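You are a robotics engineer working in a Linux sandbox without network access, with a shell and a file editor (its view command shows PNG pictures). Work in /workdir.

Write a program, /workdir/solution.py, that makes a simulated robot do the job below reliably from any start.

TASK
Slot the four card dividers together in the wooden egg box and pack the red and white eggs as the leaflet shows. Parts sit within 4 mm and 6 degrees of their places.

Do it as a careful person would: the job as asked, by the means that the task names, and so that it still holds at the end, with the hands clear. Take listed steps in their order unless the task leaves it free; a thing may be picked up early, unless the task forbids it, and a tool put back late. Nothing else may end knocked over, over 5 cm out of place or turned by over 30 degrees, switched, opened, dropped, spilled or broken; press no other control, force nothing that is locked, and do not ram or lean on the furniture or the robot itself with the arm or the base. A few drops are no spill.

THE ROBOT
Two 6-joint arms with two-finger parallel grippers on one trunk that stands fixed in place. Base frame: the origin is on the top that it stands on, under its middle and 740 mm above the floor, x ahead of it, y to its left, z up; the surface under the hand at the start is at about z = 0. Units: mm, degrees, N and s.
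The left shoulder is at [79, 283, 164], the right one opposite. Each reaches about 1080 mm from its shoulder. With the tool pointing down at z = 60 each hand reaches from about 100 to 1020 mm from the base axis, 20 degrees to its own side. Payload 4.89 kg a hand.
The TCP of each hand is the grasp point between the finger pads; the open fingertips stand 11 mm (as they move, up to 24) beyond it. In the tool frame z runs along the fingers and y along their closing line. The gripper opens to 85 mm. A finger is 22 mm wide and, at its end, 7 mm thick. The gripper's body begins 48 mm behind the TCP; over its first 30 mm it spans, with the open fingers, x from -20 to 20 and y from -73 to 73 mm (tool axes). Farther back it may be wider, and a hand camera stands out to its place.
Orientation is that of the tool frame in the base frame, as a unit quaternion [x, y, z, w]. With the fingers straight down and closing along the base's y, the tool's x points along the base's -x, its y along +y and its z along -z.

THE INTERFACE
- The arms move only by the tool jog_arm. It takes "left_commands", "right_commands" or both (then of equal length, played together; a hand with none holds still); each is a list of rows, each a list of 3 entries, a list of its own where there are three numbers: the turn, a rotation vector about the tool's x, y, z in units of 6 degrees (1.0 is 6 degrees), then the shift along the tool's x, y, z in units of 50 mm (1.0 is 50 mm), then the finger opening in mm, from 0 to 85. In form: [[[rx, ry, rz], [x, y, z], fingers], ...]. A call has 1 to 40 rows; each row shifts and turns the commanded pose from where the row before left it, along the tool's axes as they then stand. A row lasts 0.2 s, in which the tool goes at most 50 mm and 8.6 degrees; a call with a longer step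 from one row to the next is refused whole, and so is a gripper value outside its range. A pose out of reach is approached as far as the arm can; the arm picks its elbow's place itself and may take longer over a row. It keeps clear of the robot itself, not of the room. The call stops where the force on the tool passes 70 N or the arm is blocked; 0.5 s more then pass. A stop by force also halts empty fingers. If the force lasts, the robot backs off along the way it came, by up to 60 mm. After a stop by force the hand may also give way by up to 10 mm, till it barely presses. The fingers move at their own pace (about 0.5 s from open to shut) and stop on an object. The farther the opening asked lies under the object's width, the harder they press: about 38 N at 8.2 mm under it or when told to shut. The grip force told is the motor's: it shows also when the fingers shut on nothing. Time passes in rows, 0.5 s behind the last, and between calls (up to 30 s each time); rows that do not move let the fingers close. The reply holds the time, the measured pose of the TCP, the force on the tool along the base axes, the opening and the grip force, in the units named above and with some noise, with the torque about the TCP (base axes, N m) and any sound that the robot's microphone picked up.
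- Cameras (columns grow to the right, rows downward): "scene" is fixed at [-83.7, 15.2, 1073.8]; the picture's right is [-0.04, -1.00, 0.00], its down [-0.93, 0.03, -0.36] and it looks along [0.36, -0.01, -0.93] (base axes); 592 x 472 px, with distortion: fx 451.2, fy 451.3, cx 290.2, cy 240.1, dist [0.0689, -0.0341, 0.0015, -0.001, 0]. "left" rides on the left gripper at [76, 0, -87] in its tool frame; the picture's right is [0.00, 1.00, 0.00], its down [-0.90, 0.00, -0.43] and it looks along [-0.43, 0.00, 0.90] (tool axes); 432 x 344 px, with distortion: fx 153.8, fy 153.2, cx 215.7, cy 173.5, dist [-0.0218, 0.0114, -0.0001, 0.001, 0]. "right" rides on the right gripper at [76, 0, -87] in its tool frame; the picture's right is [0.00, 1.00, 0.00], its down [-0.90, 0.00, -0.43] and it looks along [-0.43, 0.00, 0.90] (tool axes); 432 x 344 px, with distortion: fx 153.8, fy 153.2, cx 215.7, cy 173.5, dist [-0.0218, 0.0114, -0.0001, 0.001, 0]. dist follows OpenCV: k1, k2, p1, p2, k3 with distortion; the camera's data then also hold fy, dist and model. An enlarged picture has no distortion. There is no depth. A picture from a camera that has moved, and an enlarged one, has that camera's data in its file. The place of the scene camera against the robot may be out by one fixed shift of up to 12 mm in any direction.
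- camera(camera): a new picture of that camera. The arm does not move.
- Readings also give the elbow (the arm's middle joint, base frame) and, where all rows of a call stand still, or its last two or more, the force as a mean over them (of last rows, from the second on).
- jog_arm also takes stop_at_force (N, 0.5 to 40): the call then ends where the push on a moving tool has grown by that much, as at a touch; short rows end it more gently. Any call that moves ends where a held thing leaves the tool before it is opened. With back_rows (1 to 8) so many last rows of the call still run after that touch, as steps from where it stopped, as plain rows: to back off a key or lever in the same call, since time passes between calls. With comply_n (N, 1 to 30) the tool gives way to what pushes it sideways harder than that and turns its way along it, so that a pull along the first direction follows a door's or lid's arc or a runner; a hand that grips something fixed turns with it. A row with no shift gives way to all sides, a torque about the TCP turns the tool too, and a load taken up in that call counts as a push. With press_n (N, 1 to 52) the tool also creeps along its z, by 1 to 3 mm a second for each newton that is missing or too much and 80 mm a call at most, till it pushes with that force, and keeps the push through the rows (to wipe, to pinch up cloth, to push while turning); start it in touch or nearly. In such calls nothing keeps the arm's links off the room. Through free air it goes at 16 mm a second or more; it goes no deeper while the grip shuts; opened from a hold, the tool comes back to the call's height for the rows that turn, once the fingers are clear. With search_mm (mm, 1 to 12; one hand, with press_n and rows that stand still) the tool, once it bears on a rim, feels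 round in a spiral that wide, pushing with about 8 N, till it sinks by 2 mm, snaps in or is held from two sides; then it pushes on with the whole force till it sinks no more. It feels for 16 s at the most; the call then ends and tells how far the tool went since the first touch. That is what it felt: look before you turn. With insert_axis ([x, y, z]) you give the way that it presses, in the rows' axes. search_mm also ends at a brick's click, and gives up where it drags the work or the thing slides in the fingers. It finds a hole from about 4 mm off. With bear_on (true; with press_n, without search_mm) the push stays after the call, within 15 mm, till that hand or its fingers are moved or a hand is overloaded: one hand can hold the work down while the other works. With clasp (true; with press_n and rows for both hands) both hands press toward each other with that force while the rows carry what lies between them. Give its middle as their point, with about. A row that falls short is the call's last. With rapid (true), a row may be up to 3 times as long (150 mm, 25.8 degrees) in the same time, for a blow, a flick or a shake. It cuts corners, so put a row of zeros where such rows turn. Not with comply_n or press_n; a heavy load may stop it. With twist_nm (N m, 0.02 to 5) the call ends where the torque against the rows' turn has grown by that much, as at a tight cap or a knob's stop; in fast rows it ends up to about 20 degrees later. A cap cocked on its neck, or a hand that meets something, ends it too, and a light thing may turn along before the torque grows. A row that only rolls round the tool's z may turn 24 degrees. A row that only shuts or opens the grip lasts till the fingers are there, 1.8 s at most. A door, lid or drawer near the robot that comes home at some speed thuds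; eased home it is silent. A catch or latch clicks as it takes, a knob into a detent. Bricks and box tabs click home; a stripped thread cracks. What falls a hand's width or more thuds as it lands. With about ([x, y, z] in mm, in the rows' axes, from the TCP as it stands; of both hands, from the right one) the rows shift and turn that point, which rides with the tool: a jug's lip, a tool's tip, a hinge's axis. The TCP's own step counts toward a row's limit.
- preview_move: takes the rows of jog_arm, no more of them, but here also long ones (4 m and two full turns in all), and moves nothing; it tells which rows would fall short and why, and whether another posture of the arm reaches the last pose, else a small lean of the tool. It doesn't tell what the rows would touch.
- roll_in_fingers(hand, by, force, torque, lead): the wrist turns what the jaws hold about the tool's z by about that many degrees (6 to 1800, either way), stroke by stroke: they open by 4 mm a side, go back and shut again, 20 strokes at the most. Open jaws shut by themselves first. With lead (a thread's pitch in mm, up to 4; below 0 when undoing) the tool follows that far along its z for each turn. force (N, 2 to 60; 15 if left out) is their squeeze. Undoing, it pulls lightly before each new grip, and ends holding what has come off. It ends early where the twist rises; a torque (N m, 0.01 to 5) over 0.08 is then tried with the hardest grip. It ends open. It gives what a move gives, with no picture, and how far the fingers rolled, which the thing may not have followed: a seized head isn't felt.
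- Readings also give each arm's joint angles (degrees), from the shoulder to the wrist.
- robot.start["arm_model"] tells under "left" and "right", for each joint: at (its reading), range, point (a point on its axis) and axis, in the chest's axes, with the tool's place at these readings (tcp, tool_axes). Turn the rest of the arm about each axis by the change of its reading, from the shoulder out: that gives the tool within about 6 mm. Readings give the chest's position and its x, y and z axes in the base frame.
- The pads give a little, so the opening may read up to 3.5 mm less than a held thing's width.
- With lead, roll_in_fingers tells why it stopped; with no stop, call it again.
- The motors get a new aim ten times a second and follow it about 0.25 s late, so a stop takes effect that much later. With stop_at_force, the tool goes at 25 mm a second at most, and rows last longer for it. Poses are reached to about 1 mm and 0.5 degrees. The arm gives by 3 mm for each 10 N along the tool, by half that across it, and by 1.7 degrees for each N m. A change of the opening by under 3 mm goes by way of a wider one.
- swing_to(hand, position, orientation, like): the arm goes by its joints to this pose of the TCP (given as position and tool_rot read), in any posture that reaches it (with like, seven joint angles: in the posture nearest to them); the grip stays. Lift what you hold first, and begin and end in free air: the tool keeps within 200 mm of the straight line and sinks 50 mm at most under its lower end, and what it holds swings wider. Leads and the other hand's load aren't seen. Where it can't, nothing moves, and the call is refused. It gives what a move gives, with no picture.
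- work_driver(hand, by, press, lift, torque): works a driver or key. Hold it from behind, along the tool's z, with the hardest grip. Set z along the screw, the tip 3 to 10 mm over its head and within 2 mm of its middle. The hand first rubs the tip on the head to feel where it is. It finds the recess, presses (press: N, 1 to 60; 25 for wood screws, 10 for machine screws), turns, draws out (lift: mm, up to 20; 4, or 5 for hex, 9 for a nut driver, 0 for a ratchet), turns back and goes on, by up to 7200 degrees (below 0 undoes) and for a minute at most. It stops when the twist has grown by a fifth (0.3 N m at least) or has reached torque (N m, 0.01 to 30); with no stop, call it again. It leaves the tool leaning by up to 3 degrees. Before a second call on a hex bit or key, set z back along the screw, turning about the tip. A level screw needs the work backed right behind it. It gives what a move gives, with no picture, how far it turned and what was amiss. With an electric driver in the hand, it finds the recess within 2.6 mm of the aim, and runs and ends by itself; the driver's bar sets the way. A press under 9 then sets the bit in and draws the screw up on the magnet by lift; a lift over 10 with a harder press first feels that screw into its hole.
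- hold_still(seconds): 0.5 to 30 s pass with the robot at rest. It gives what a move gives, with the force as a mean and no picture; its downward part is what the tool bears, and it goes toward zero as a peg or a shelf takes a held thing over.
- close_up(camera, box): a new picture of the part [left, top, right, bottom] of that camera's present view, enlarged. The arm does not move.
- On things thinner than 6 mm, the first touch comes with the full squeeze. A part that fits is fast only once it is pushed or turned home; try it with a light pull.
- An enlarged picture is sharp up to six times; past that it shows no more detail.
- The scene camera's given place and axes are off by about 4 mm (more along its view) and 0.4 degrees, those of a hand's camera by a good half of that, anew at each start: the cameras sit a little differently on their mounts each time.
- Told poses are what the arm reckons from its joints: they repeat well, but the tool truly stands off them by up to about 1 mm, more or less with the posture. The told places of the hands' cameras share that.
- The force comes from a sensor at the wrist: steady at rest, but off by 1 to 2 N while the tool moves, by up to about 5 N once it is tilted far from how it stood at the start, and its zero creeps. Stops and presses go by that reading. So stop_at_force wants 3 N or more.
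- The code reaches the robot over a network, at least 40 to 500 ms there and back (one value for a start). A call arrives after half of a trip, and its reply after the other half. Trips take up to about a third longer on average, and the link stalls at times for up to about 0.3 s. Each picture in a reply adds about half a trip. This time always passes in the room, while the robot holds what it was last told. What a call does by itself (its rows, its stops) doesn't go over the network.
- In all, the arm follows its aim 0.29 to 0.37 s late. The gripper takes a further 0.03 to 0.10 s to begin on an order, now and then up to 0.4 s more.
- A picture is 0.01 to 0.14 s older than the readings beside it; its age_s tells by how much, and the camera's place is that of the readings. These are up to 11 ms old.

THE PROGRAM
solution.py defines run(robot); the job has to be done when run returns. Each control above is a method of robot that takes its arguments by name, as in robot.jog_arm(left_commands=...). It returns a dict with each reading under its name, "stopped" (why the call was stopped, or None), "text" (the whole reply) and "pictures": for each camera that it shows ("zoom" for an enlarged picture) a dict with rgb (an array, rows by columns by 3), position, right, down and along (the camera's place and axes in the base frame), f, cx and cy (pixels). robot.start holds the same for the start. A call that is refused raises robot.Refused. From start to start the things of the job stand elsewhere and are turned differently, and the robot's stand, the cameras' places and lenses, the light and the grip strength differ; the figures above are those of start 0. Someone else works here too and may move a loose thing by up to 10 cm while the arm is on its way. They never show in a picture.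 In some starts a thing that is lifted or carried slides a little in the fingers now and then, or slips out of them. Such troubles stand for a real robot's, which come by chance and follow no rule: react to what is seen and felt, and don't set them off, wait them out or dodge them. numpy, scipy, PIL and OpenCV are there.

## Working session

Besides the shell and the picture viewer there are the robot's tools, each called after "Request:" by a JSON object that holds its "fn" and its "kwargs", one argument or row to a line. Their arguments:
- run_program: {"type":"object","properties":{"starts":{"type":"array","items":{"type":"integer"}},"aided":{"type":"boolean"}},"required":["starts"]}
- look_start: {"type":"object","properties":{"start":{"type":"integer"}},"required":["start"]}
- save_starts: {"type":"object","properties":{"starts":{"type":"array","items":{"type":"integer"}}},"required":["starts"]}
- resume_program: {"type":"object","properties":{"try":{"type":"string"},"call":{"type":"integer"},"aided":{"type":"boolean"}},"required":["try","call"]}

Start 0 reads:
t: 0.0
left_position: [620.7, 363.4, 350.9]
left_tool_rot: [0.0, 1.0, 0.0, 0.0]
left_wrist_force: [0.0, 0.0, 0.0]
left_torque: [0.0, 0.0, 0.0]
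left_opening: 85.2
left_finger_force: 0.0
left_joint angles: [-8.0, 7.5, 0.0, 81.5, 89.0, 90.0, -8.0]
left_elbow: [116.0, 421.1, 585.0]
right_position: [516.4, -219.1, 281.6]
right_tool_rot: [0.0, 1.0, 0.0, 0.001]
right_wrist_force: [0.0, 0.0, 0.0]
right_torque: [0.0, 0.0, 0.0]
right_opening: 85.2
right_finger_force: 0.0
right_joint angles: [8.2, -0.9, 0.0, 100.5, 99.7, 90.0, 8.1]
right_elbow: [53.0, -414.1, 589.0]
chest position: [0.0, 0.1, 164.0]
chest axes: [[1.0, 0.0, 0.0], [0.0, 1.0, 0.0], [0.0, 0.0, 1.0]]
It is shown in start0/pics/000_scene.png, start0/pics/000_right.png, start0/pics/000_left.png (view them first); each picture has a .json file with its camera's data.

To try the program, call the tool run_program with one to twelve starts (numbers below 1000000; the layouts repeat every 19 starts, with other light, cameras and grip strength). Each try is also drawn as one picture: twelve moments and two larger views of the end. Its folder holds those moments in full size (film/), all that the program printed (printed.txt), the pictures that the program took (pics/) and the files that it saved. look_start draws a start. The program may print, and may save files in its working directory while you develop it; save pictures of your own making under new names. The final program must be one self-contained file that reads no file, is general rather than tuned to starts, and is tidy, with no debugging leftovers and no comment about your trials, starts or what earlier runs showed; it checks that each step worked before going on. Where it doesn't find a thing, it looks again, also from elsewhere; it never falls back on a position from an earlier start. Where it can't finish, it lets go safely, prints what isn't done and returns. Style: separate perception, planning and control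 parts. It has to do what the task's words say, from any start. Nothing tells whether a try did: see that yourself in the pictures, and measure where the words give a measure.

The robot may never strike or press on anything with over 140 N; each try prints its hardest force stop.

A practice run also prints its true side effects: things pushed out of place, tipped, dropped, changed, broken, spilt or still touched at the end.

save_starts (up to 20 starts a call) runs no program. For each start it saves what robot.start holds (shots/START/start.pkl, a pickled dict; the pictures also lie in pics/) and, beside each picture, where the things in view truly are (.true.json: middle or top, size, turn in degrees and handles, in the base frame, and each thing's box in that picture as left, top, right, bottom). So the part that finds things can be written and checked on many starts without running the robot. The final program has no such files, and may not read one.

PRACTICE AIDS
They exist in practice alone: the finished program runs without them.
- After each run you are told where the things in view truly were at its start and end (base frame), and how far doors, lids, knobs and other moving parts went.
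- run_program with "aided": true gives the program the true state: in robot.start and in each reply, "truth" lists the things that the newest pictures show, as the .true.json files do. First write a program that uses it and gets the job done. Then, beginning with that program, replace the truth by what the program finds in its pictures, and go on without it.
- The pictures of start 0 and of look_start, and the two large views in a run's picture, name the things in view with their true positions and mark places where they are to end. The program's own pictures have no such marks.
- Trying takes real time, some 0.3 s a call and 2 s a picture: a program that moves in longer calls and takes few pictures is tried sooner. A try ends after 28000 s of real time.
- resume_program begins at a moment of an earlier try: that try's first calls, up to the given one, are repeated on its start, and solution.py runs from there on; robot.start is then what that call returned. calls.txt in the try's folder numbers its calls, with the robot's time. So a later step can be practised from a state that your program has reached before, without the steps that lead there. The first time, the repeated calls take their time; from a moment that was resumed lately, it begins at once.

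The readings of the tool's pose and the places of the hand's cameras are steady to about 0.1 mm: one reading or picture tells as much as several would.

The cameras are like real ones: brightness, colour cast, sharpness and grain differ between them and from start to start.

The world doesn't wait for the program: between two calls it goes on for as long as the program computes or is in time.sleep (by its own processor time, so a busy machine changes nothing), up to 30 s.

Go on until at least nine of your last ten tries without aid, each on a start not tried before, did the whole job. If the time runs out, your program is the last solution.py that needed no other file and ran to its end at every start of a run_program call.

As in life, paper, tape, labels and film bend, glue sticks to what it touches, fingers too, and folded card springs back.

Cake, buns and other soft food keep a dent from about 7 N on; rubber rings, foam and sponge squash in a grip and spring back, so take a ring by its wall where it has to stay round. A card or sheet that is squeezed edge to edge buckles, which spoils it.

```bash
cd /workdir; ls -laR . | head -50; cat start0/pics/*.json; nproc; free -g; python3 -c "import cv2, scipy, numpy; print(cv2.__version__, scipy.__version__, numpy.__version__)"; pip list 2>/dev/null | head -80
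```

```text
.:
total 16
drwxr-xr-x  4 agent agent 4096 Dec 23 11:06 .
drwxr-xr-x 22 root  root  4096 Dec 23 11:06 ..
drwxr-xr-x  2 agent agent 4096 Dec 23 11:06 pics
drwxr-xr-x  3 agent agent 4096 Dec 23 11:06 start0

./pics:
total 8
drwxr-xr-x 2 agent agent 4096 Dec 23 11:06 .
drwxr-xr-x 4 agent agent 4096 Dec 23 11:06 ..

./start0:
total 12
drwxr-xr-x 3 agent agent 4096 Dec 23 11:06 .
drwxr-xr-x 4 agent agent 4096 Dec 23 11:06 ..
drwxr-xr-x 2 agent agent 4096 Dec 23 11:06 pics

./start0/pics:
total 860
drwxr-xr-x 2 agent agent   4096 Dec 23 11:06 .
drwxr-xr-x 3 agent agent   4096 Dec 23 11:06 ..
-rw-r--r-- 1 agent agent    271 Jan  1  1970 000_left.json
-rw-r--r-- 1 agent agent 199285 Jan  1  1970 000_left.png
-rw-r--r-- 1 agent agent    270 Jan  1  1970 000_right.json
-rw-r--r-- 1 agent agent 221051 Jan  1  1970 000_right.png
-rw-r--r-- 1 agent agent    273 Jan  1  1970 000_scene.json
-rw-r--r-- 1 agent agent 435700 Jan  1  1970 000_scene.png
{"position": [545.6, 363.2, 437.9], "right": [-0.0021, 1.0, -0.0007], "down": [0.9029, 0.0022, 0.4299], "along": [0.4299, 0.0003, -0.9029], "f": 153.8, "cx": 215.7, "cy": 173.5, "fy": 153.2, "dist": [-0.0218, 0.0114, -0.0001, 0.001, 0], "model": "radial", "age_s": 0.048}{"position": [440.3, -218.6, 368.9], "right": [-0.0027, 1.0, 0.0005], "down": [0.9024, 0.0022, 0.4311], "along": [0.4311, 0.0016, -0.9024], "f": 153.8, "cx": 215.7, "cy": 173.5, "fy": 153.2, "dist": [-0.0218, 0.0114, -0.0001, 0.001, 0], "model": "radial", "age_s": 0.02}{"position": [-83.7, 15.2, 1073.8], "right": [-0.0356, -0.9994, 0.0], "down": [-0.9311, 0.0332, -0.3633], "along": [0.3631, -0.013, -0.9317], "f": 451.2, "cx": 290.2, "cy": 240.1, "fy": 451.3, "dist": [0.0689, -0.0341, 0.0015, -0.001, 0], "model": "radial", "age_s": 0.075}2
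               total        used        free      shared  buff/cache   available
Mem:               3           0           3           0           0           3
Swap:              0           0           0
4.12.0 1.16.1 2.3.5
```

View /workdir/start0/pics/000_scene.png

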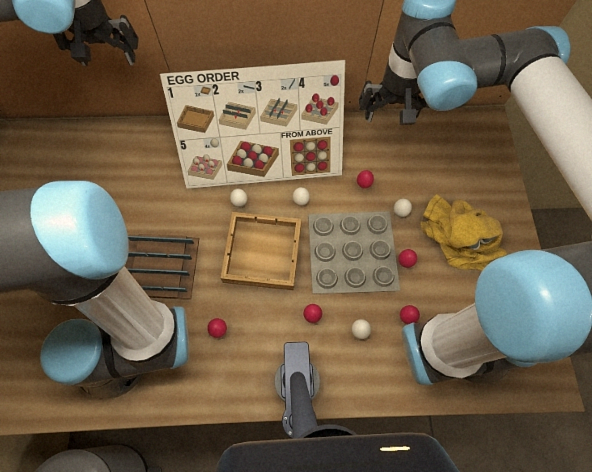

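View /workdir/start0/pics/000_right.png

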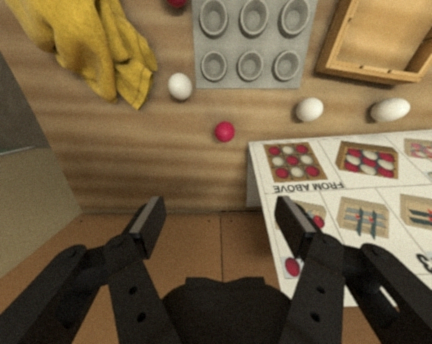

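View /workdir/start0/pics/000_left.png

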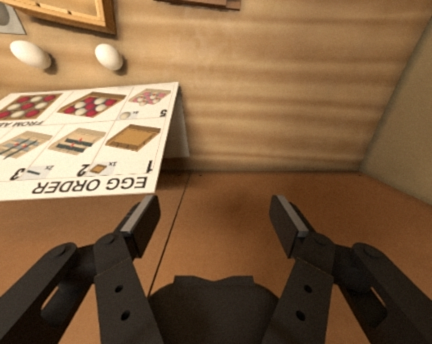

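Request:
{"fn": "save_starts", "kwargs": {
  "starts": [0,1,2,3,4,5,6,7,8,9,10,11,12,13,14,15,16,17,18]
}}

```text
shots/0: start.pkl, 
shots/1: start.pkl, pics/000_scene.true.json, pics/000_right.true.json, pics/000_left.true.json
shots/2: start.pkl, 
shots/3: start.pkl, 
shots/4: start.pkl, pics/000_scene.true.json, pics/000_right.true.json, pics/000_left.true.json
shots/5: start.pkl, 
shots/6: start.pkl, pics/000_scene.true.json, pics/000_right.true.json, pics/000_left.true.json
shots/7: start.pkl, 
shots/8: start.pkl, 
shots/9: start.pkl, 
shots/10: start.pkl, 
shots/11: start.pkl, pics/000_scene.true.json, pics/000_right.true.json, pics/000_left.true.json
shots/12: start.pkl, pics/000_scene.true.json, pics/000_right.true.json, pics/000_left.true.json
shots/13: start.pkl, 
shots/14: start.pkl, 
shots/15: start.pkl, 
shots/16: start.pkl, pics/000_scene.true.json, pics/000_right.true.json, pics/000_left.true.json
shots/17: start.pkl, 
shots/18: start.pkl, pics/000_scene.true.json, pics/000_right.true.json, pics/000_left.true.json
```

Request:
{"fn": "look_start", "kwargs": {
  "start": 1
}}

```text
t: 0.0
left_position: [529.4, 185.7, 294.0]
left_tool_rot: [0.0, 1.0, 0.0, 0.0]
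left_wrist_force: [0.0, 0.0, 0.0]
left_torque: [0.0, 0.0, 0.0]
left_opening: 85.1
left_finger_force: 0.0
left_joint angles: [11.7, 2.5, 0.0, 95.2, 97.7, 90.0, 11.7]
left_elbow: [77.0, 409.0, 588.9]
right_position: [508.8, -236.0, 283.4]
right_tool_rot: [0.0, 1.0, 0.0, 0.0]
right_wrist_force: [0.0, 0.0, 0.0]
right_torque: [0.0, 0.0, 0.0]
right_opening: 85.1
right_finger_force: 0.0
right_joint angles: [6.2, -2.8, 0.0, 102.0, 99.2, 90.0, 6.2]
right_elbow: [38.9, -415.0, 589.1]
chest position: [-0.1, 0.1, 164.3]
chest axes: [[1.0, 0.0, 0.0], [0.0, 1.0, 0.0], [0.0, 0.0, 1.0]]
pictures: runs/002_start1/pics/000_scene.png, runs/002_start1/pics/000_right.png, runs/002_start1/pics/000_left.png
```

```bash
cd /workdir; find shots runs -type f | head -60; cat shots/1/pics/000_scene.true.json; echo; python3 -c "
import pickle
d=pickle.load(open('shots/1/start.pkl','rb'))
for k,v in d.items():
    if k=='pictures':
        for c,p in v.items():
            print(c,{kk:(vv if kk!='rgb' else vv.shape) for kk,vv in p.items()})
    else: print(k,v)
"
```

```text
shots/3/start.pkl
shots/3/pics/000_scene.png
shots/3/pics/000_left.json
shots/3/pics/000_left.png
shots/3/pics/000_scene.json
shots/3/pics/000_right.png
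shots/3/pics/000_right.json
shots/8/start.pkl
shots/8/pics/000_scene.png
shots/8/pics/000_left.json
shots/8/pics/000_left.png
shots/8/pics/000_scene.json
shots/8/pics/000_right.png
shots/8/pics/000_right.json
shots/5/start.pkl
shots/5/pics/000_scene.png
shots/5/pics/000_left.json
shots/5/pics/000_left.png
shots/5/pics/000_scene.json
shots/5/pics/000_right.png
shots/5/pics/000_right.json
shots/17/start.pkl
shots/17/pics/000_scene.png
shots/17/pics/000_left.json
shots/17/pics/000_left.png
shots/17/pics/000_scene.json
shots/17/pics/000_right.png
shots/17/pics/000_right.json
shots/9/start.pkl
shots/9/pics/000_scene.png
shots/9/pics/000_left.json
shots/9/pics/000_left.png
shots/9/pics/000_scene.json
shots/9/pics/000_right.png
shots/9/pics/000_right.json
shots/2/start.pkl
shots/2/pics/000_scene.png
shots/2/pics/000_left.json
shots/2/pics/000_left.png
shots/2/pics/000_scene.json
shots/2/pics/000_right.png
shots/2/pics/000_right.json
shots/11/start.pkl
shots/11/pics/000_scene.png
shots/11/pics/000_left.json
shots/11/pics/000_left.png
shots/11/pics/000_scene.json
shots/11/pics/000_scene.true.json
shots/11/pics/000_right.true.json
shots/11/pics/000_right.png
shots/11/pics/000_left.true.json
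shots/11/pics/000_right.json
shots/13/start.pkl
shots/13/pics/000_scene.png
shots/13/pics/000_left.json
shots/13/pics/000_left.png
shots/13/pics/000_scene.json
shots/13/pics/000_right.png
shots/13/pics/000_right.json
shots/6/start.pkl
{"time_s": 0.0, "things": [{"name": "wooden egg box", "centre": [252.0, 40.0, 21.0], "size": [177.0, 177.0, 42.0], "yaw": -90.0, "tilt": 0, "foot_top_z": [0.0, 42.0], "box": [227, 194, 304, 270]}, {"name": "card divider", "centre": [187.0, 287.0, 22.0], "size": [161.0, 3.0, 28.0], "yaw": -75.0, "tilt": 0, "foot_top_z": [8.0, 36.0], "box": [127, 247, 197, 266]}, {"name": "card divider", "centre": [227.0, 297.0, 22.0], "size": [161.0, 3.0, 28.0], "yaw": -75.0, "tilt": 180, "foot_top_z": [8.0, 36.0], "box": [123, 230, 194, 249]}, {"name": "card divider", "centre": [268.0, 308.0, 22.0], "size": [161.0, 3.0, 28.0], "yaw": -75.0, "tilt": 0, "foot_top_z": [8.0, 36.0], "box": [121, 214, 191, 233]}, {"name": "card divider", "centre": [309.0, 319.0, 22.0], "size": [161.0, 3.0, 28.0], "yaw": -75.0, "tilt": 180, "foot_top_z": [8.0, 36.0], "box": [118, 198, 187, 217]}, {"name": "red salted egg", "centre": [422.0, 24.0, 29.0], "size": [43.0, 41.0, 58.0], "yaw": -2.0, "tilt": 0, "foot_top_z": [0.0, 58.0], "box": [266, 156, 284, 175]}, {"name": "red salted egg", "centre": [106.0, -142.0, 29.0], "size": [43.0, 41.0, 58.0], "yaw": -134.0, "tilt": 0, "foot_top_z": [0.0, 58.0], "box": [333, 284, 352, 303]}, {"name": "red salted egg", "centre": [44.0, -258.0, 23.0], "size": [43.0, 41.0, 58.0], "yaw": -9.0, "tilt": 65, "foot_top_z": [-14.0, 60.0], "box": [383, 311, 390, 331]}, {"name": "red salted egg", "centre": [413.0, -132.0, 29.0], "size": [43.0, 41.0, 58.0], "yaw": -127.0, "tilt": 0, "foot_top_z": [0.0, 58.0], "box": [328, 161, 346, 180]}, {"name": "red salted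 egg", "centre": [449.0, -243.0, 29.0], "size": [43.0, 41.0, 58.0], "yaw": 93.0, "tilt": 0, "foot_top_z": [0.0, 58.0], "box": [372, 147, 391, 167]}, {"name": "white boiled egg", "centre": [103.0, -214.0, 29.0], "size": [43.0, 41.0, 58.0], "yaw": 8.0, "tilt": 0, "foot_top_z": [0.0, 58.0], "box": [364, 285, 383, 305]}, {"name": "white boiled egg", "centre": [118.0, 11.0, 29.0], "size": [43.0, 41.0, 58.0], "yaw": -31.0, "tilt": 0, "foot_top_z": [0.0, 58.0], "box": [268, 277, 287, 297]}, {"name": "white boiled egg", "centre": [431.0, -204.0, 21.0], "size": [43.0, 41.0, 58.0], "yaw": -89.0, "tilt": 115, "foot_top_z": [-10.0, 52.0], "box": [356, 154, 374, 176]}, {"name": "white boiled egg", "centre": [338.0, -84.0, 29.0], "size": [43.0, 41.0, 58.0], "yaw": -93.0, "tilt": 0, "foot_top_z": [0.0, 58.0], "box": [309, 188, 327, 208]}, {"name": "egg leaflet", "centre": [567.0, 67.0, 133.0], "size": [420.0, 193.0, 265.0], "yaw": -89.0, "tilt": 0, "foot_top_z": [0.0, 265.0], "box": [151, 27, 355, 151]}, {"name": "pulp egg tray", "centre": [262.0, -205.0, 8.0], "size": [216.0, 216.0, 16.0], "yaw": -90.0, "tilt": 0, "foot_top_z": [0.0, 16.0], "box": [322, 189, 412, 276]}]}
stopped None
text t: 0.0
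left_position: [529.4, 185.7, 294.0]
left_tool_rot: [0.0, 1.0, 0.0, 0.0]
left_wrist_force: [0.0, 0.0, 0.0]
left_torque: [0.0, 0.0, 0.0]
left_opening: 85.1
left_finger_force: 0.0
left_joint angles: [11.7, 2.5, 0.0, 95.2, 97.7, 90.0, 11.7]
left_elbow: [77.0, 409.0, 588.9]
right_position: [508.8, -236.0, 283.4]
right_tool_rot: [0.0, 1.0, 0.0, 0.0]
right_wrist_force: [0.0, 0.0, 0.0]
right_torque: [0.0, 0.0, 0.0]
right_opening: 85.1
right_finger_force: 0.0
right_joint angles: [6.2, -2.8, 0.0, 102.0, 99.2, 90.0, 6.2]
right_elbow: [38.9, -415.0, 589.1]
chest position: [-0.1, 0.1, 164.3]
chest axes: [[1.0, 0.0, 0.0], [0.0, 1.0, 0.0], [0.0, 0.0, 1.0]]
t 0.0
left_position [529.4, 185.7, 294.0]
left_tool_rot [0.0, 1.0, 0.0, 0.0]
left_wrist_force [0.0, 0.0, 0.0]
left_torque [0.0, 0.0, 0.0]
left_opening 85.1
left_finger_force 0.0
left_joint angles [11.7, 2.5, 0.0, 95.2, 97.7, 90.0, 11.7]
left_elbow [77.0, 409.0, 588.9]
right_position [508.8, -236.0, 283.4]
right_tool_rot [0.0, 1.0, 0.0, 0.0]
right_wrist_force [0.0, 0.0, 0.0]
right_torque [0.0, 0.0, 0.0]
right_opening 85.1
right_finger_force 0.0
right_joint angles [6.2, -2.8, 0.0, 102.0, 99.2, 90.0, 6.2]
right_elbow [38.9, -415.0, 589.1]
chest position [-0.1, 0.1, 164.3]
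chest axes [[1.0, 0.0, 0.0], [0.0, 1.0, 0.0], [0.0, 0.0, 1.0]]
scene {'position': array([ -13.7,  -26.7, 1046.6]), 'right': array([ 0.0219, -0.9998,  0.    ]), 'down': array([-0.9722, -0.0213, -0.233 ]), 'along': array([ 0.233 ,  0.0051, -0.9725]), 'f': 437.1, 'cx': 290.2, 'cy': 240.1, 'fy': 437.2, 'dist': array([ 0.0689, -0.0341,  0.0015, -0.001 ,  0.    ]), 'model': 'radial', 'age_s': 0.065, 'rgb': (472, 592, 3)}
right {'position': array([ 432.4, -236.5,  370.5]), 'right': array([-5.e-04,  1.e+00,  2.e-04]), 'down': array([9.032e-01, 4.000e-04, 4.291e-01]), 'along': array([ 4.291e-01,  4.000e-04, -9.032e-01]), 'f': 153.8, 'cx': 215.7, 'cy': 173.5, 'fy': 153.2, 'dist': array([-0.0218,  0.0114, -0.0001,  0.001 ,  0.    ]), 'model': 'radial', 'age_s': 0.032, 'rgb': (344, 432, 3)}
left {'position': array([454.7, 186.4, 381.2]), 'right': array([-8.e-04,  1.e+00, -2.e-04]), 'down': array([9.032e-01, 8.000e-04, 4.292e-01]), 'along': array([ 4.292e-01,  3.000e-04, -9.032e-01]), 'f': 153.8, 'cx': 215.7, 'cy': 173.5, 'fy': 153.2, 'dist': array([-0.0218,  0.0114, -0.0001,  0.001 ,  0.    ]), 'model': 'radial', 'age_s': 0.023, 'rgb': (344, 432, 3)}
arm_model {'left': {'at': [11.74, 2.54, 0.0, 95.17, 97.7, 89.99, 11.75], 'range': [[-170.0, 170.0], [-95.0, 112.0], [0.0, 0.0], [2.0, 164.0], [-66.0, 273.0], [-170.0, 170.0], [-175.0, 175.0]], 'point': [[60.0, 420.0, 0.0], [31.9, 284.9, 0.0], [31.9, 284.9, 0.0], [77.0, 409.3, 424.6], [457.4, 330.3, 372.0], [431.5, 206.0, 372.0], [529.4, 185.6, 272.0]], 'axis': [[0.0, 0.0, -1.0], [0.2034, 0.9791, 0.0], [0.0, 0.0, 0.0], [0.2034, 0.9791, 0.0], [-0.2034, -0.9791, 0.0], [0.9791, -0.2034, -0.0001], [0.0001, 0.0002, 1.0]], 'slides': [False, False, False, False, False, False, False], 'tcp': [529.4, 185.6, 130.0], 'tool_axes': [[-1.0, -0.0002, 0.0001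], [-0.0002, 1.0, -0.0002], [-0.0001, -0.0002, -1.0]]}, 'right': {'at': [6.24, -2.79, 0.0, 102.05, 99.24, 89.97, 6.25], 'range': [[-170.0, 170.0], [-95.0, 112.0], [0.0, 0.0], [2.0, 164.0], [-66.0, 273.0], [-170.0, 170.0], [-175.0, 175.0]], 'point': [[60.0, -420.0, 0.0], [45.0, -282.8, 0.0], [45.0, -282.8, 0.0], [38.7, -415.3, 424.5], [423.3, -373.3, 361.5], [409.5, -247.0, 361.5], [508.9, -236.1, 261.4]], 'axis': [[0.0, 0.0, 1.0], [-0.1086, 0.9941, 0.0], [0.0, 0.0, 0.0], [-0.1086, 0.9941, 0.0], [0.1086, -0.9941, 0.0], [-0.9941, -0.1086, 0.0003], [-0.0003, 0.0004, -1.0]], 'slides': [False, False, False, False, False, False, False], 'tcp': [508.8, -236.0, 119.4], 'tool_axes': [[-1.0, 0.0002, 0.0003], [0.0002, 1.0, 0.0004], [-0.0003, 0.0004, -1.0]]}}
```

View /workdir/runs/002_start1/pics/000_scene.png

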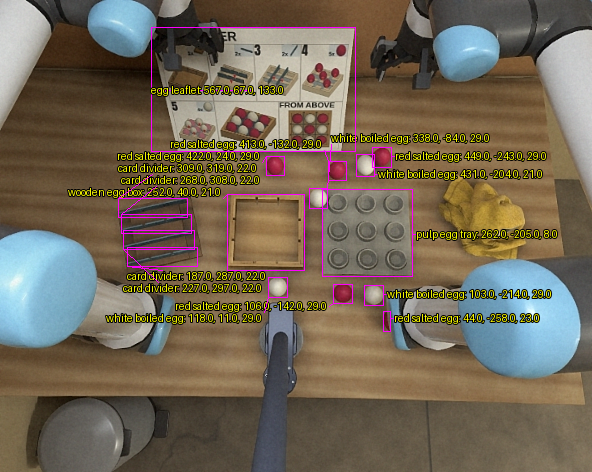

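```bash
cd /workdir; mkdir -p tmp; python3 -c "
import pickle, numpy as np, cv2
ims=[]
for s in range(19):
    d=pickle.load(open(f'shots/{s}/start.pkl','rb'))
    im=d['pictures']['scene']['rgb'][:,:,::-1].copy()
    cv2.putText(im,str(s),(10,460),0,1,(0,255,255),2)
    ims.append(im)
    p=d['pictures']['scene']
    print(s,p['position'],p['along'],p['f'],d['left_position'],d['right_position'],d['chest position'], d['arm_model']['left']['point'][0], d['arm_model']['right']['point'][0])
ims.append(ims[0]*0)
for k in range(5):
    a=ims[4*k:4*k+4]
    cv2.imwrite(f'tmp/m{k}.png',np.vstack([np.hstack(a[:2]),np.hstack(a[2:])]))
"
for s in 1 4 6 11 12 16 18; do echo == $s; python3 -c "
import json
for t in json.load(open('shots/$s/pics/000_scene.true.json'))['things']: print(t['name'],t['centre'],t['size'],t['yaw'],t['tilt'])
"; done
```

```text
0 [ -83.7   15.2 1073.8] [ 0.3631 -0.013  -0.9317] 451.2 [620.7, 363.4, 350.9] [516.4, -219.1, 281.6] [0.0, 0.1, 164.0] [60.0, 420.0, 0.0] [60.0, -420.0, 0.0]
1 [ -13.7  -26.7 1046.6] [ 0.233   0.0051 -0.9725] 437.1 [529.4, 185.7, 294.0] [508.8, -236.0, 283.4] [-0.1, 0.1, 164.3] [60.0, 420.0, 0.0] [60.0, -420.0, 0.0]
2 [ 112.9 -756.1  637.3] [ 0.1634  0.7845 -0.5982] 448.1 [465.9, 91.0, 353.0] [513.9, -349.0, 280.9] [0.1, -0.1, 163.8] [60.0, 420.0, 0.0] [60.0, -420.0, 0.0]
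3 [  -1.4  118.9 1054.3] [ 0.3273 -0.19   -0.9256] 492.7 [587.3, 165.4, 257.3] [564.2, -410.4, 247.6] [0.0, 0.2, 163.8] [60.0, 420.0, 0.0] [60.0, -420.0, 0.0]
4 [ 107.8 -757.6  700.6] [ 0.1166  0.7485 -0.6528] 553.4 [590.4, 406.5, 323.5] [538.5, -156.5, 258.7] [0.0, -0.1, 164.0] [60.0, 420.0, 0.0] [60.0, -420.0, 0.0]
5 [-76.9 -13.4 848.2] [ 0.6185 -0.0998 -0.7794] 252.5 [560.7, -18.5, 315.8] [308.6, -770.9, 300.5] [-0.1, 0.1, 164.0] [60.0, 420.0, 0.0] [60.0, -420.0, 0.0]
6 [-461.  -789.3  842. ] [ 0.6127  0.5378 -0.5791] 636.3 [548.0, 122.2, 344.3] [619.6, -313.0, 330.8] [-0.1, 0.1, 163.9] [60.0, 420.0, 0.0] [60.0, -420.0, 0.0]
7 [  42.9   51.6 1079. ] [ 0.3141  0.0024 -0.9494] 551.4 [665.4, 435.0, 251.3] [535.2, -168.0, 346.9] [0.1, -0.0, 164.1] [60.0, 420.0, 0.0] [60.0, -420.0, 0.0]
8 [-89.6  16.2 835.2] [ 0.476   0.1094 -0.8726] 290.1 [635.6, 409.6, 297.2] [554.8, -83.9, 319.7] [0.0, 0.1, 163.8] [60.0, 420.0, 0.0] [60.0, -420.0, 0.0]
9 [  89.1  -51.7 1037.8] [ 0.2938  0.0836 -0.9522] 515.4 [598.5, 343.7, 267.0] [535.6, -166.9, 269.1] [0.1, 0.0, 163.9] [60.0, 420.0, 0.0] [60.0, -420.0, 0.0]
10 [  -4.6  -27.  1037.3] [ 0.2847 -0.031  -0.9581] 518.0 [559.8, 42.2, 350.9] [507.1, -397.7, 298.2] [-0.1, 0.0, 164.1] [60.0, 420.0, 0.0] [60.0, -420.0, 0.0]
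11 [-4.0000e-01  8.6000e+00  1.0931e+03] [ 0.2525  0.0206 -0.9674] 456.0 [564.2, 352.6, 267.7] [574.3, -177.5, 259.2] [-0.0, 0.1, 164.0] [60.0, 420.0, 0.0] [60.0, -420.0, 0.0]
12 [  -4.1    8.7 1063.5] [ 0.3696 -0.0121 -0.9291] 569.7 [596.3, 307.0, 349.6] [527.3, -192.3, 335.4] [0.1, 0.2, 163.9] [60.0, 420.0, 0.0] [60.0, -420.0, 0.0]
13 [-116.4  -74.7 1066.5] [ 0.349   0.0367 -0.9364] 450.6 [601.9, 243.3, 254.5] [633.7, -291.1, 288.1] [-0.0, -0.0, 164.2] [60.0, 420.0, 0.0] [60.0, -420.0, 0.0]
14 [  59.3  -66.9 1065.3] [ 0.1502  0.0081 -0.9886] 432.3 [535.5, 167.7, 283.5] [494.9, -334.5, 280.9] [0.1, 0.0, 164.0] [60.0, 420.0, 0.0] [60.0, -420.0, 0.0]
15 [-1244.8 -2132.9  1043.4] [ 0.588   0.7368 -0.3338] 636.3 [532.9, 175.9, 260.8] [570.3, -385.4, 271.0] [0.2, -0.0, 164.1] [60.0, 420.0, 0.0] [60.0, -420.0, 0.0]
16 [-18.6 108.9 990.8] [ 0.4132 -0.1903 -0.8905] 486.2 [540.3, 150.1, 332.7] [583.6, -311.1, 344.9] [-0.0, 0.0, 164.1] [60.0, 420.0, 0.0] [60.0, -420.0, 0.0]
17 [ -63.8   34.3 1092.4] [ 0.3927 -0.1561 -0.9063] 466.4 [580.2, 194.5, 322.9] [671.9, -408.5, 293.9] [-0.1, 0.1, 164.2] [60.0, 420.0, 0.0] [60.0, -420.0, 0.0]
18 [ 100.5 -107.6 1081.4] [ 0.1538 -0.0059 -0.9881] 414.0 [551.7, 103.4, 260.7] [526.0, -384.8, 316.1] [-0.0, 0.1, 164.0] [60.0, 420.0, 0.0] [60.0, -420.0, 0.0]
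== 1
wooden egg box [252.0, 40.0, 21.0] [177.0, 177.0, 42.0] -90.0 0
card divider [187.0, 287.0, 22.0] [161.0, 3.0, 28.0] -75.0 0
card divider [227.0, 297.0, 22.0] [161.0, 3.0, 28.0] -75.0 180
card divider [268.0, 308.0, 22.0] [161.0, 3.0, 28.0] -75.0 0
card divider [309.0, 319.0, 22.0] [161.0, 3.0, 28.0] -75.0 180
red salted egg [422.0, 24.0, 29.0] [43.0, 41.0, 58.0] -2.0 0
red salted egg [106.0, -142.0, 29.0] [43.0, 41.0, 58.0] -134.0 0
red salted egg [44.0, -258.0, 23.0] [43.0, 41.0, 58.0] -9.0 65
red salted egg [413.0, -132.0, 29.0] [43.0, 41.0, 58.0] -127.0 0
red salted egg [449.0, -243.0, 29.0] [43.0, 41.0, 58.0] 93.0 0
white boiled egg [103.0, -214.0, 29.0] [43.0, 41.0, 58.0] 8.0 0
white boiled egg [118.0, 11.0, 29.0] [43.0, 41.0, 58.0] -31.0 0
white boiled egg [431.0, -204.0, 21.0] [43.0, 41.0, 58.0] -89.0 115
white boiled egg [338.0, -84.0, 29.0] [43.0, 41.0, 58.0] -93.0 0
egg leaflet [567.0, 67.0, 133.0] [420.0, 193.0, 265.0] -89.0 0
pulp egg tray [262.0, -205.0, 8.0] [216.0, 216.0, 16.0] -90.0 0
== 4
wooden egg box [355.0, 93.0, 21.0] [177.0, 177.0, 42.0] -111.0 0
card divider [233.0, 338.0, 22.0] [161.0, 3.0, 28.0] -91.0 0
card divider [275.0, 337.0, 22.0] [161.0, 3.0, 28.0] -91.0 180
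card divider [317.0, 336.0, 22.0] [161.0, 3.0, 28.0] -91.0 0
card divider [359.0, 336.0, 22.0] [161.0, 3.0, 28.0] -91.0 180
red salted egg [143.0, 127.0, 29.0] [43.0, 41.0, 58.0] 68.0 0
red salted egg [119.0, 38.0, 29.0] [43.0, 41.0, 58.0] -118.0 0
red salted egg [136.0, -289.0, 29.0] [43.0, 41.0, 58.0] 112.0 0
red salted egg [113.0, -94.0, 29.0] [43.0, 41.0, 58.0] -116.0 0
red salted egg [451.0, -107.0, 29.0] [43.0, 41.0, 58.0] -134.0 0
white boiled egg [144.0, -176.0, 29.0] [43.0, 41.0, 58.0] 138.0 0
white boiled egg [280.0, -290.0, 29.0] [43.0, 41.0, 58.0] -52.0 0
white boiled egg [344.0, -111.0, 33.0] [43.0, 41.0, 58.0] -111.0 0
white boiled egg [460.0, -259.0, 29.0] [43.0, 41.0, 58.0] -17.0 0
egg leaflet [612.0, 18.0, 133.0] [420.0, 193.0, 265.0] -86.0 0
pulp egg tray [312.0, -155.0, 8.0] [216.0, 216.0, 16.0] -90.0 0
== 6
wooden egg box [333.0, 68.0, 21.0] [177.0, 177.0, 42.0] 172.0 0
card divider [189.0, 275.0, 22.0] [161.0, 3.0, 28.0] -90.0 0
card divider [231.0, 275.0, 22.0] [161.0, 3.0, 28.0] -90.0 180
card divider [273.0, 275.0, 22.0] [161.0, 3.0, 28.0] -90.0 0
card divider [315.0, 275.0, 22.0] [161.0, 3.0, 28.0] -90.0 180
red salted egg [59.0, -200.0, 20.0] [43.0, 41.0, 58.0] -162.0 91
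red salted egg [218.0, -389.0, 21.0] [43.0, 41.0, 58.0] 128.0 115
red salted egg [72.0, -127.0, 29.0] [43.0, 41.0, 58.0] -114.0 0
red salted egg [102.0, -23.0, 29.0] [43.0, 41.0, 58.0] 16.0 0
red salted egg [302.0, -73.0, 29.0] [43.0, 41.0, 58.0] -103.0 0
white boiled egg [308.0, -356.0, 29.0] [43.0, 41.0, 58.0] 170.0 0
white boiled egg [115.0, -246.0, 20.0] [43.0, 41.0, 58.0] -5.0 91
white boiled egg [435.0, -225.0, 29.0] [43.0, 41.0, 58.0] -17.0 0
white boiled egg [417.0, -106.0, 29.0] [43.0, 41.0, 58.0] -41.0 0
egg leaflet [569.0, 36.0, 133.0] [420.0, 193.0, 265.0] -90.0 0
== 11
wooden egg box [301.0, 102.0, 21.0] [177.0, 177.0, 42.0] -87.0 0
card divider [241.0, 340.0, 22.0] [161.0, 3.0, 28.0] -97.0 0
card divider [282.0, 335.0, 22.0] [161.0, 3.0, 28.0] -97.0 180
card divider [324.0, 330.0, 22.0] [161.0, 3.0, 28.0] -97.0 0
card divider [366.0, 324.0, 22.0] [161.0, 3.0, 28.0] -97.0 180
red salted egg [154.0, -152.0, 29.0] [43.0, 41.0, 58.0] 112.0 0
red salted egg [248.0, -137.0, 33.0] [43.0, 41.0, 58.0] 91.0 0
red salted egg [463.0, -70.0, 20.0] [43.0, 41.0, 58.0] 98.0 91
red salted egg [123.0, -13.0, 29.0] [43.0, 41.0, 58.0] 14.0 0
red salted egg [126.0, 162.0, 29.0] [43.0, 41.0, 58.0] -95.0 0
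white boiled egg [184.0, -278.0, 29.0] [43.0, 41.0, 58.0] -4.0 0
white boiled egg [313.0, -287.0, 29.0] [43.0, 41.0, 58.0] -76.0 0
white boiled egg [387.0, -300.0, 29.0] [43.0, 41.0, 58.0] 174.0 0
white boiled egg [526.0, -263.0, 29.0] [43.0, 41.0, 58.0] -111.0 0
egg leaflet [598.0, 36.0, 133.0] [420.0, 193.0, 265.0] -92.0 0
pulp egg tray [318.0, -135.0, 8.0] [216.0, 216.0, 16.0] -89.0 0
== 12
wooden egg box [302.0, 90.0, 21.0] [177.0, 177.0, 42.0] -90.0 0
card divider [244.0, 317.0, 22.0] [161.0, 3.0, 28.0] -76.0 0
card divider [285.0, 327.0, 22.0] [161.0, 3.0, 28.0] -76.0 180
card divider [326.0, 337.0, 22.0] [161.0, 3.0, 28.0] -76.0 0
card divider [367.0, 346.0, 22.0] [161.0, 3.0, 28.0] -76.0 180
red salted egg [171.0, -78.0, 29.0] [43.0, 41.0, 58.0] -21.0 0
red salted egg [246.0, -326.0, 29.0] [43.0, 41.0, 58.0] -94.0 0
red salted egg [164.0, 35.0, 29.0] [43.0, 41.0, 58.0] 53.0 0
red salted egg [481.0, -219.0, 21.0] [43.0, 41.0, 58.0] 73.0 115
red salted egg [418.0, -11.0, 20.0] [43.0, 41.0, 58.0] -179.0 91
white boiled egg [540.0, -136.0, 29.0] [43.0, 41.0, 58.0] -36.0 0
white boiled egg [447.0, 28.0, 29.0] [43.0, 41.0, 58.0] 82.0 0
white boiled egg [162.0, -148.0, 29.0] [43.0, 41.0, 58.0] 83.0 0
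white boiled egg [563.0, -293.0, 29.0] [43.0, 41.0, 58.0] -26.0 0
egg leaflet [608.0, 189.0, 133.0] [420.0, 193.0, 265.0] -94.0 0
pulp egg tray [312.0, -155.0, 8.0] [216.0, 216.0, 16.0] -90.0 0
== 16
wooden egg box [281.0, 28.0, 21.0] [177.0, 177.0, 42.0] -90.0 0
card divider [187.0, 275.0, 22.0] [161.0, 3.0, 28.0] -90.0 0
card divider [229.0, 275.0, 22.0] [161.0, 3.0, 28.0] -90.0 180
card divider [271.0, 275.0, 22.0] [161.0, 3.0, 28.0] -90.0 0
card divider [313.0, 275.0, 22.0] [161.0, 3.0, 28.0] -90.0 180
red salted egg [401.0, -194.0, 29.0] [43.0, 41.0, 58.0] 66.0 0
red salted egg [401.0, -300.0, 29.0] [43.0, 41.0, 58.0] 114.0 0
red salted egg [226.0, -387.0, 29.0] [43.0, 41.0, 58.0] -124.0 0
red salted egg [126.0, -134.0, 29.0] [43.0, 41.0, 58.0] 151.0 0
red salted egg [418.0, -1.0, 29.0] [43.0, 41.0, 58.0] 67.0 0
white boiled egg [82.0, -278.0, 29.0] [43.0, 41.0, 58.0] 69.0 0
white boiled egg [89.0, 16.0, 29.0] [43.0, 41.0, 58.0] -141.0 0
white boiled egg [330.0, -134.0, 33.0] [43.0, 41.0, 58.0] -92.0 0
white boiled egg [332.0, -275.0, 33.0] [43.0, 41.0, 58.0] 90.0 0
egg leaflet [566.0, 64.0, 133.0] [420.0, 193.0, 265.0] -88.0 0
== 18
wooden egg box [315.0, 16.0, 21.0] [177.0, 177.0, 42.0] -89.0 0
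card divider [239.0, 225.0, 22.0] [161.0, 3.0, 28.0] -90.0 0
card divider [281.0, 225.0, 22.0] [161.0, 3.0, 28.0] -90.0 180
card divider [323.0, 225.0, 22.0] [161.0, 3.0, 28.0] -90.0 0
card divider [365.0, 225.0, 22.0] [161.0, 3.0, 28.0] -90.0 180
red salted egg [152.0, 40.0, 29.0] [43.0, 41.0, 58.0] 155.0 0
red salted egg [357.0, -224.0, 33.0] [43.0, 41.0, 58.0] 95.0 1
red salted egg [145.0, -301.0, 29.0] [43.0, 41.0, 58.0] -145.0 0
red salted egg [219.0, -425.0, 29.0] [43.0, 41.0, 58.0] -78.0 0
red salted egg [124.0, -129.0, 29.0] [43.0, 41.0, 58.0] 157.0 0
white boiled egg [447.0, -254.0, 29.0] [43.0, 41.0, 58.0] 30.0 0
white boiled egg [430.0, -138.0, 29.0] [43.0, 41.0, 58.0] -75.0 0
white boiled egg [352.0, -150.0, 33.0] [43.0, 41.0, 58.0] -142.0 0
white boiled egg [147.0, -211.0, 20.0] [43.0, 41.0, 58.0] -86.0 91
egg leaflet [620.0, -47.0, 133.0] [420.0, 193.0, 265.0] -91.0 0Traceback (most recent call last):
  File "<string>", line 3, in <module>
    for t in json.load(open('shots/18/pics/000_scene.true.json'))['things']: print(t['name'],t['centre'],t['size'],t['yaw'],t['tilt'])
                                                                                                         ~^^^^^^^^
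KeyError: 'size'
```

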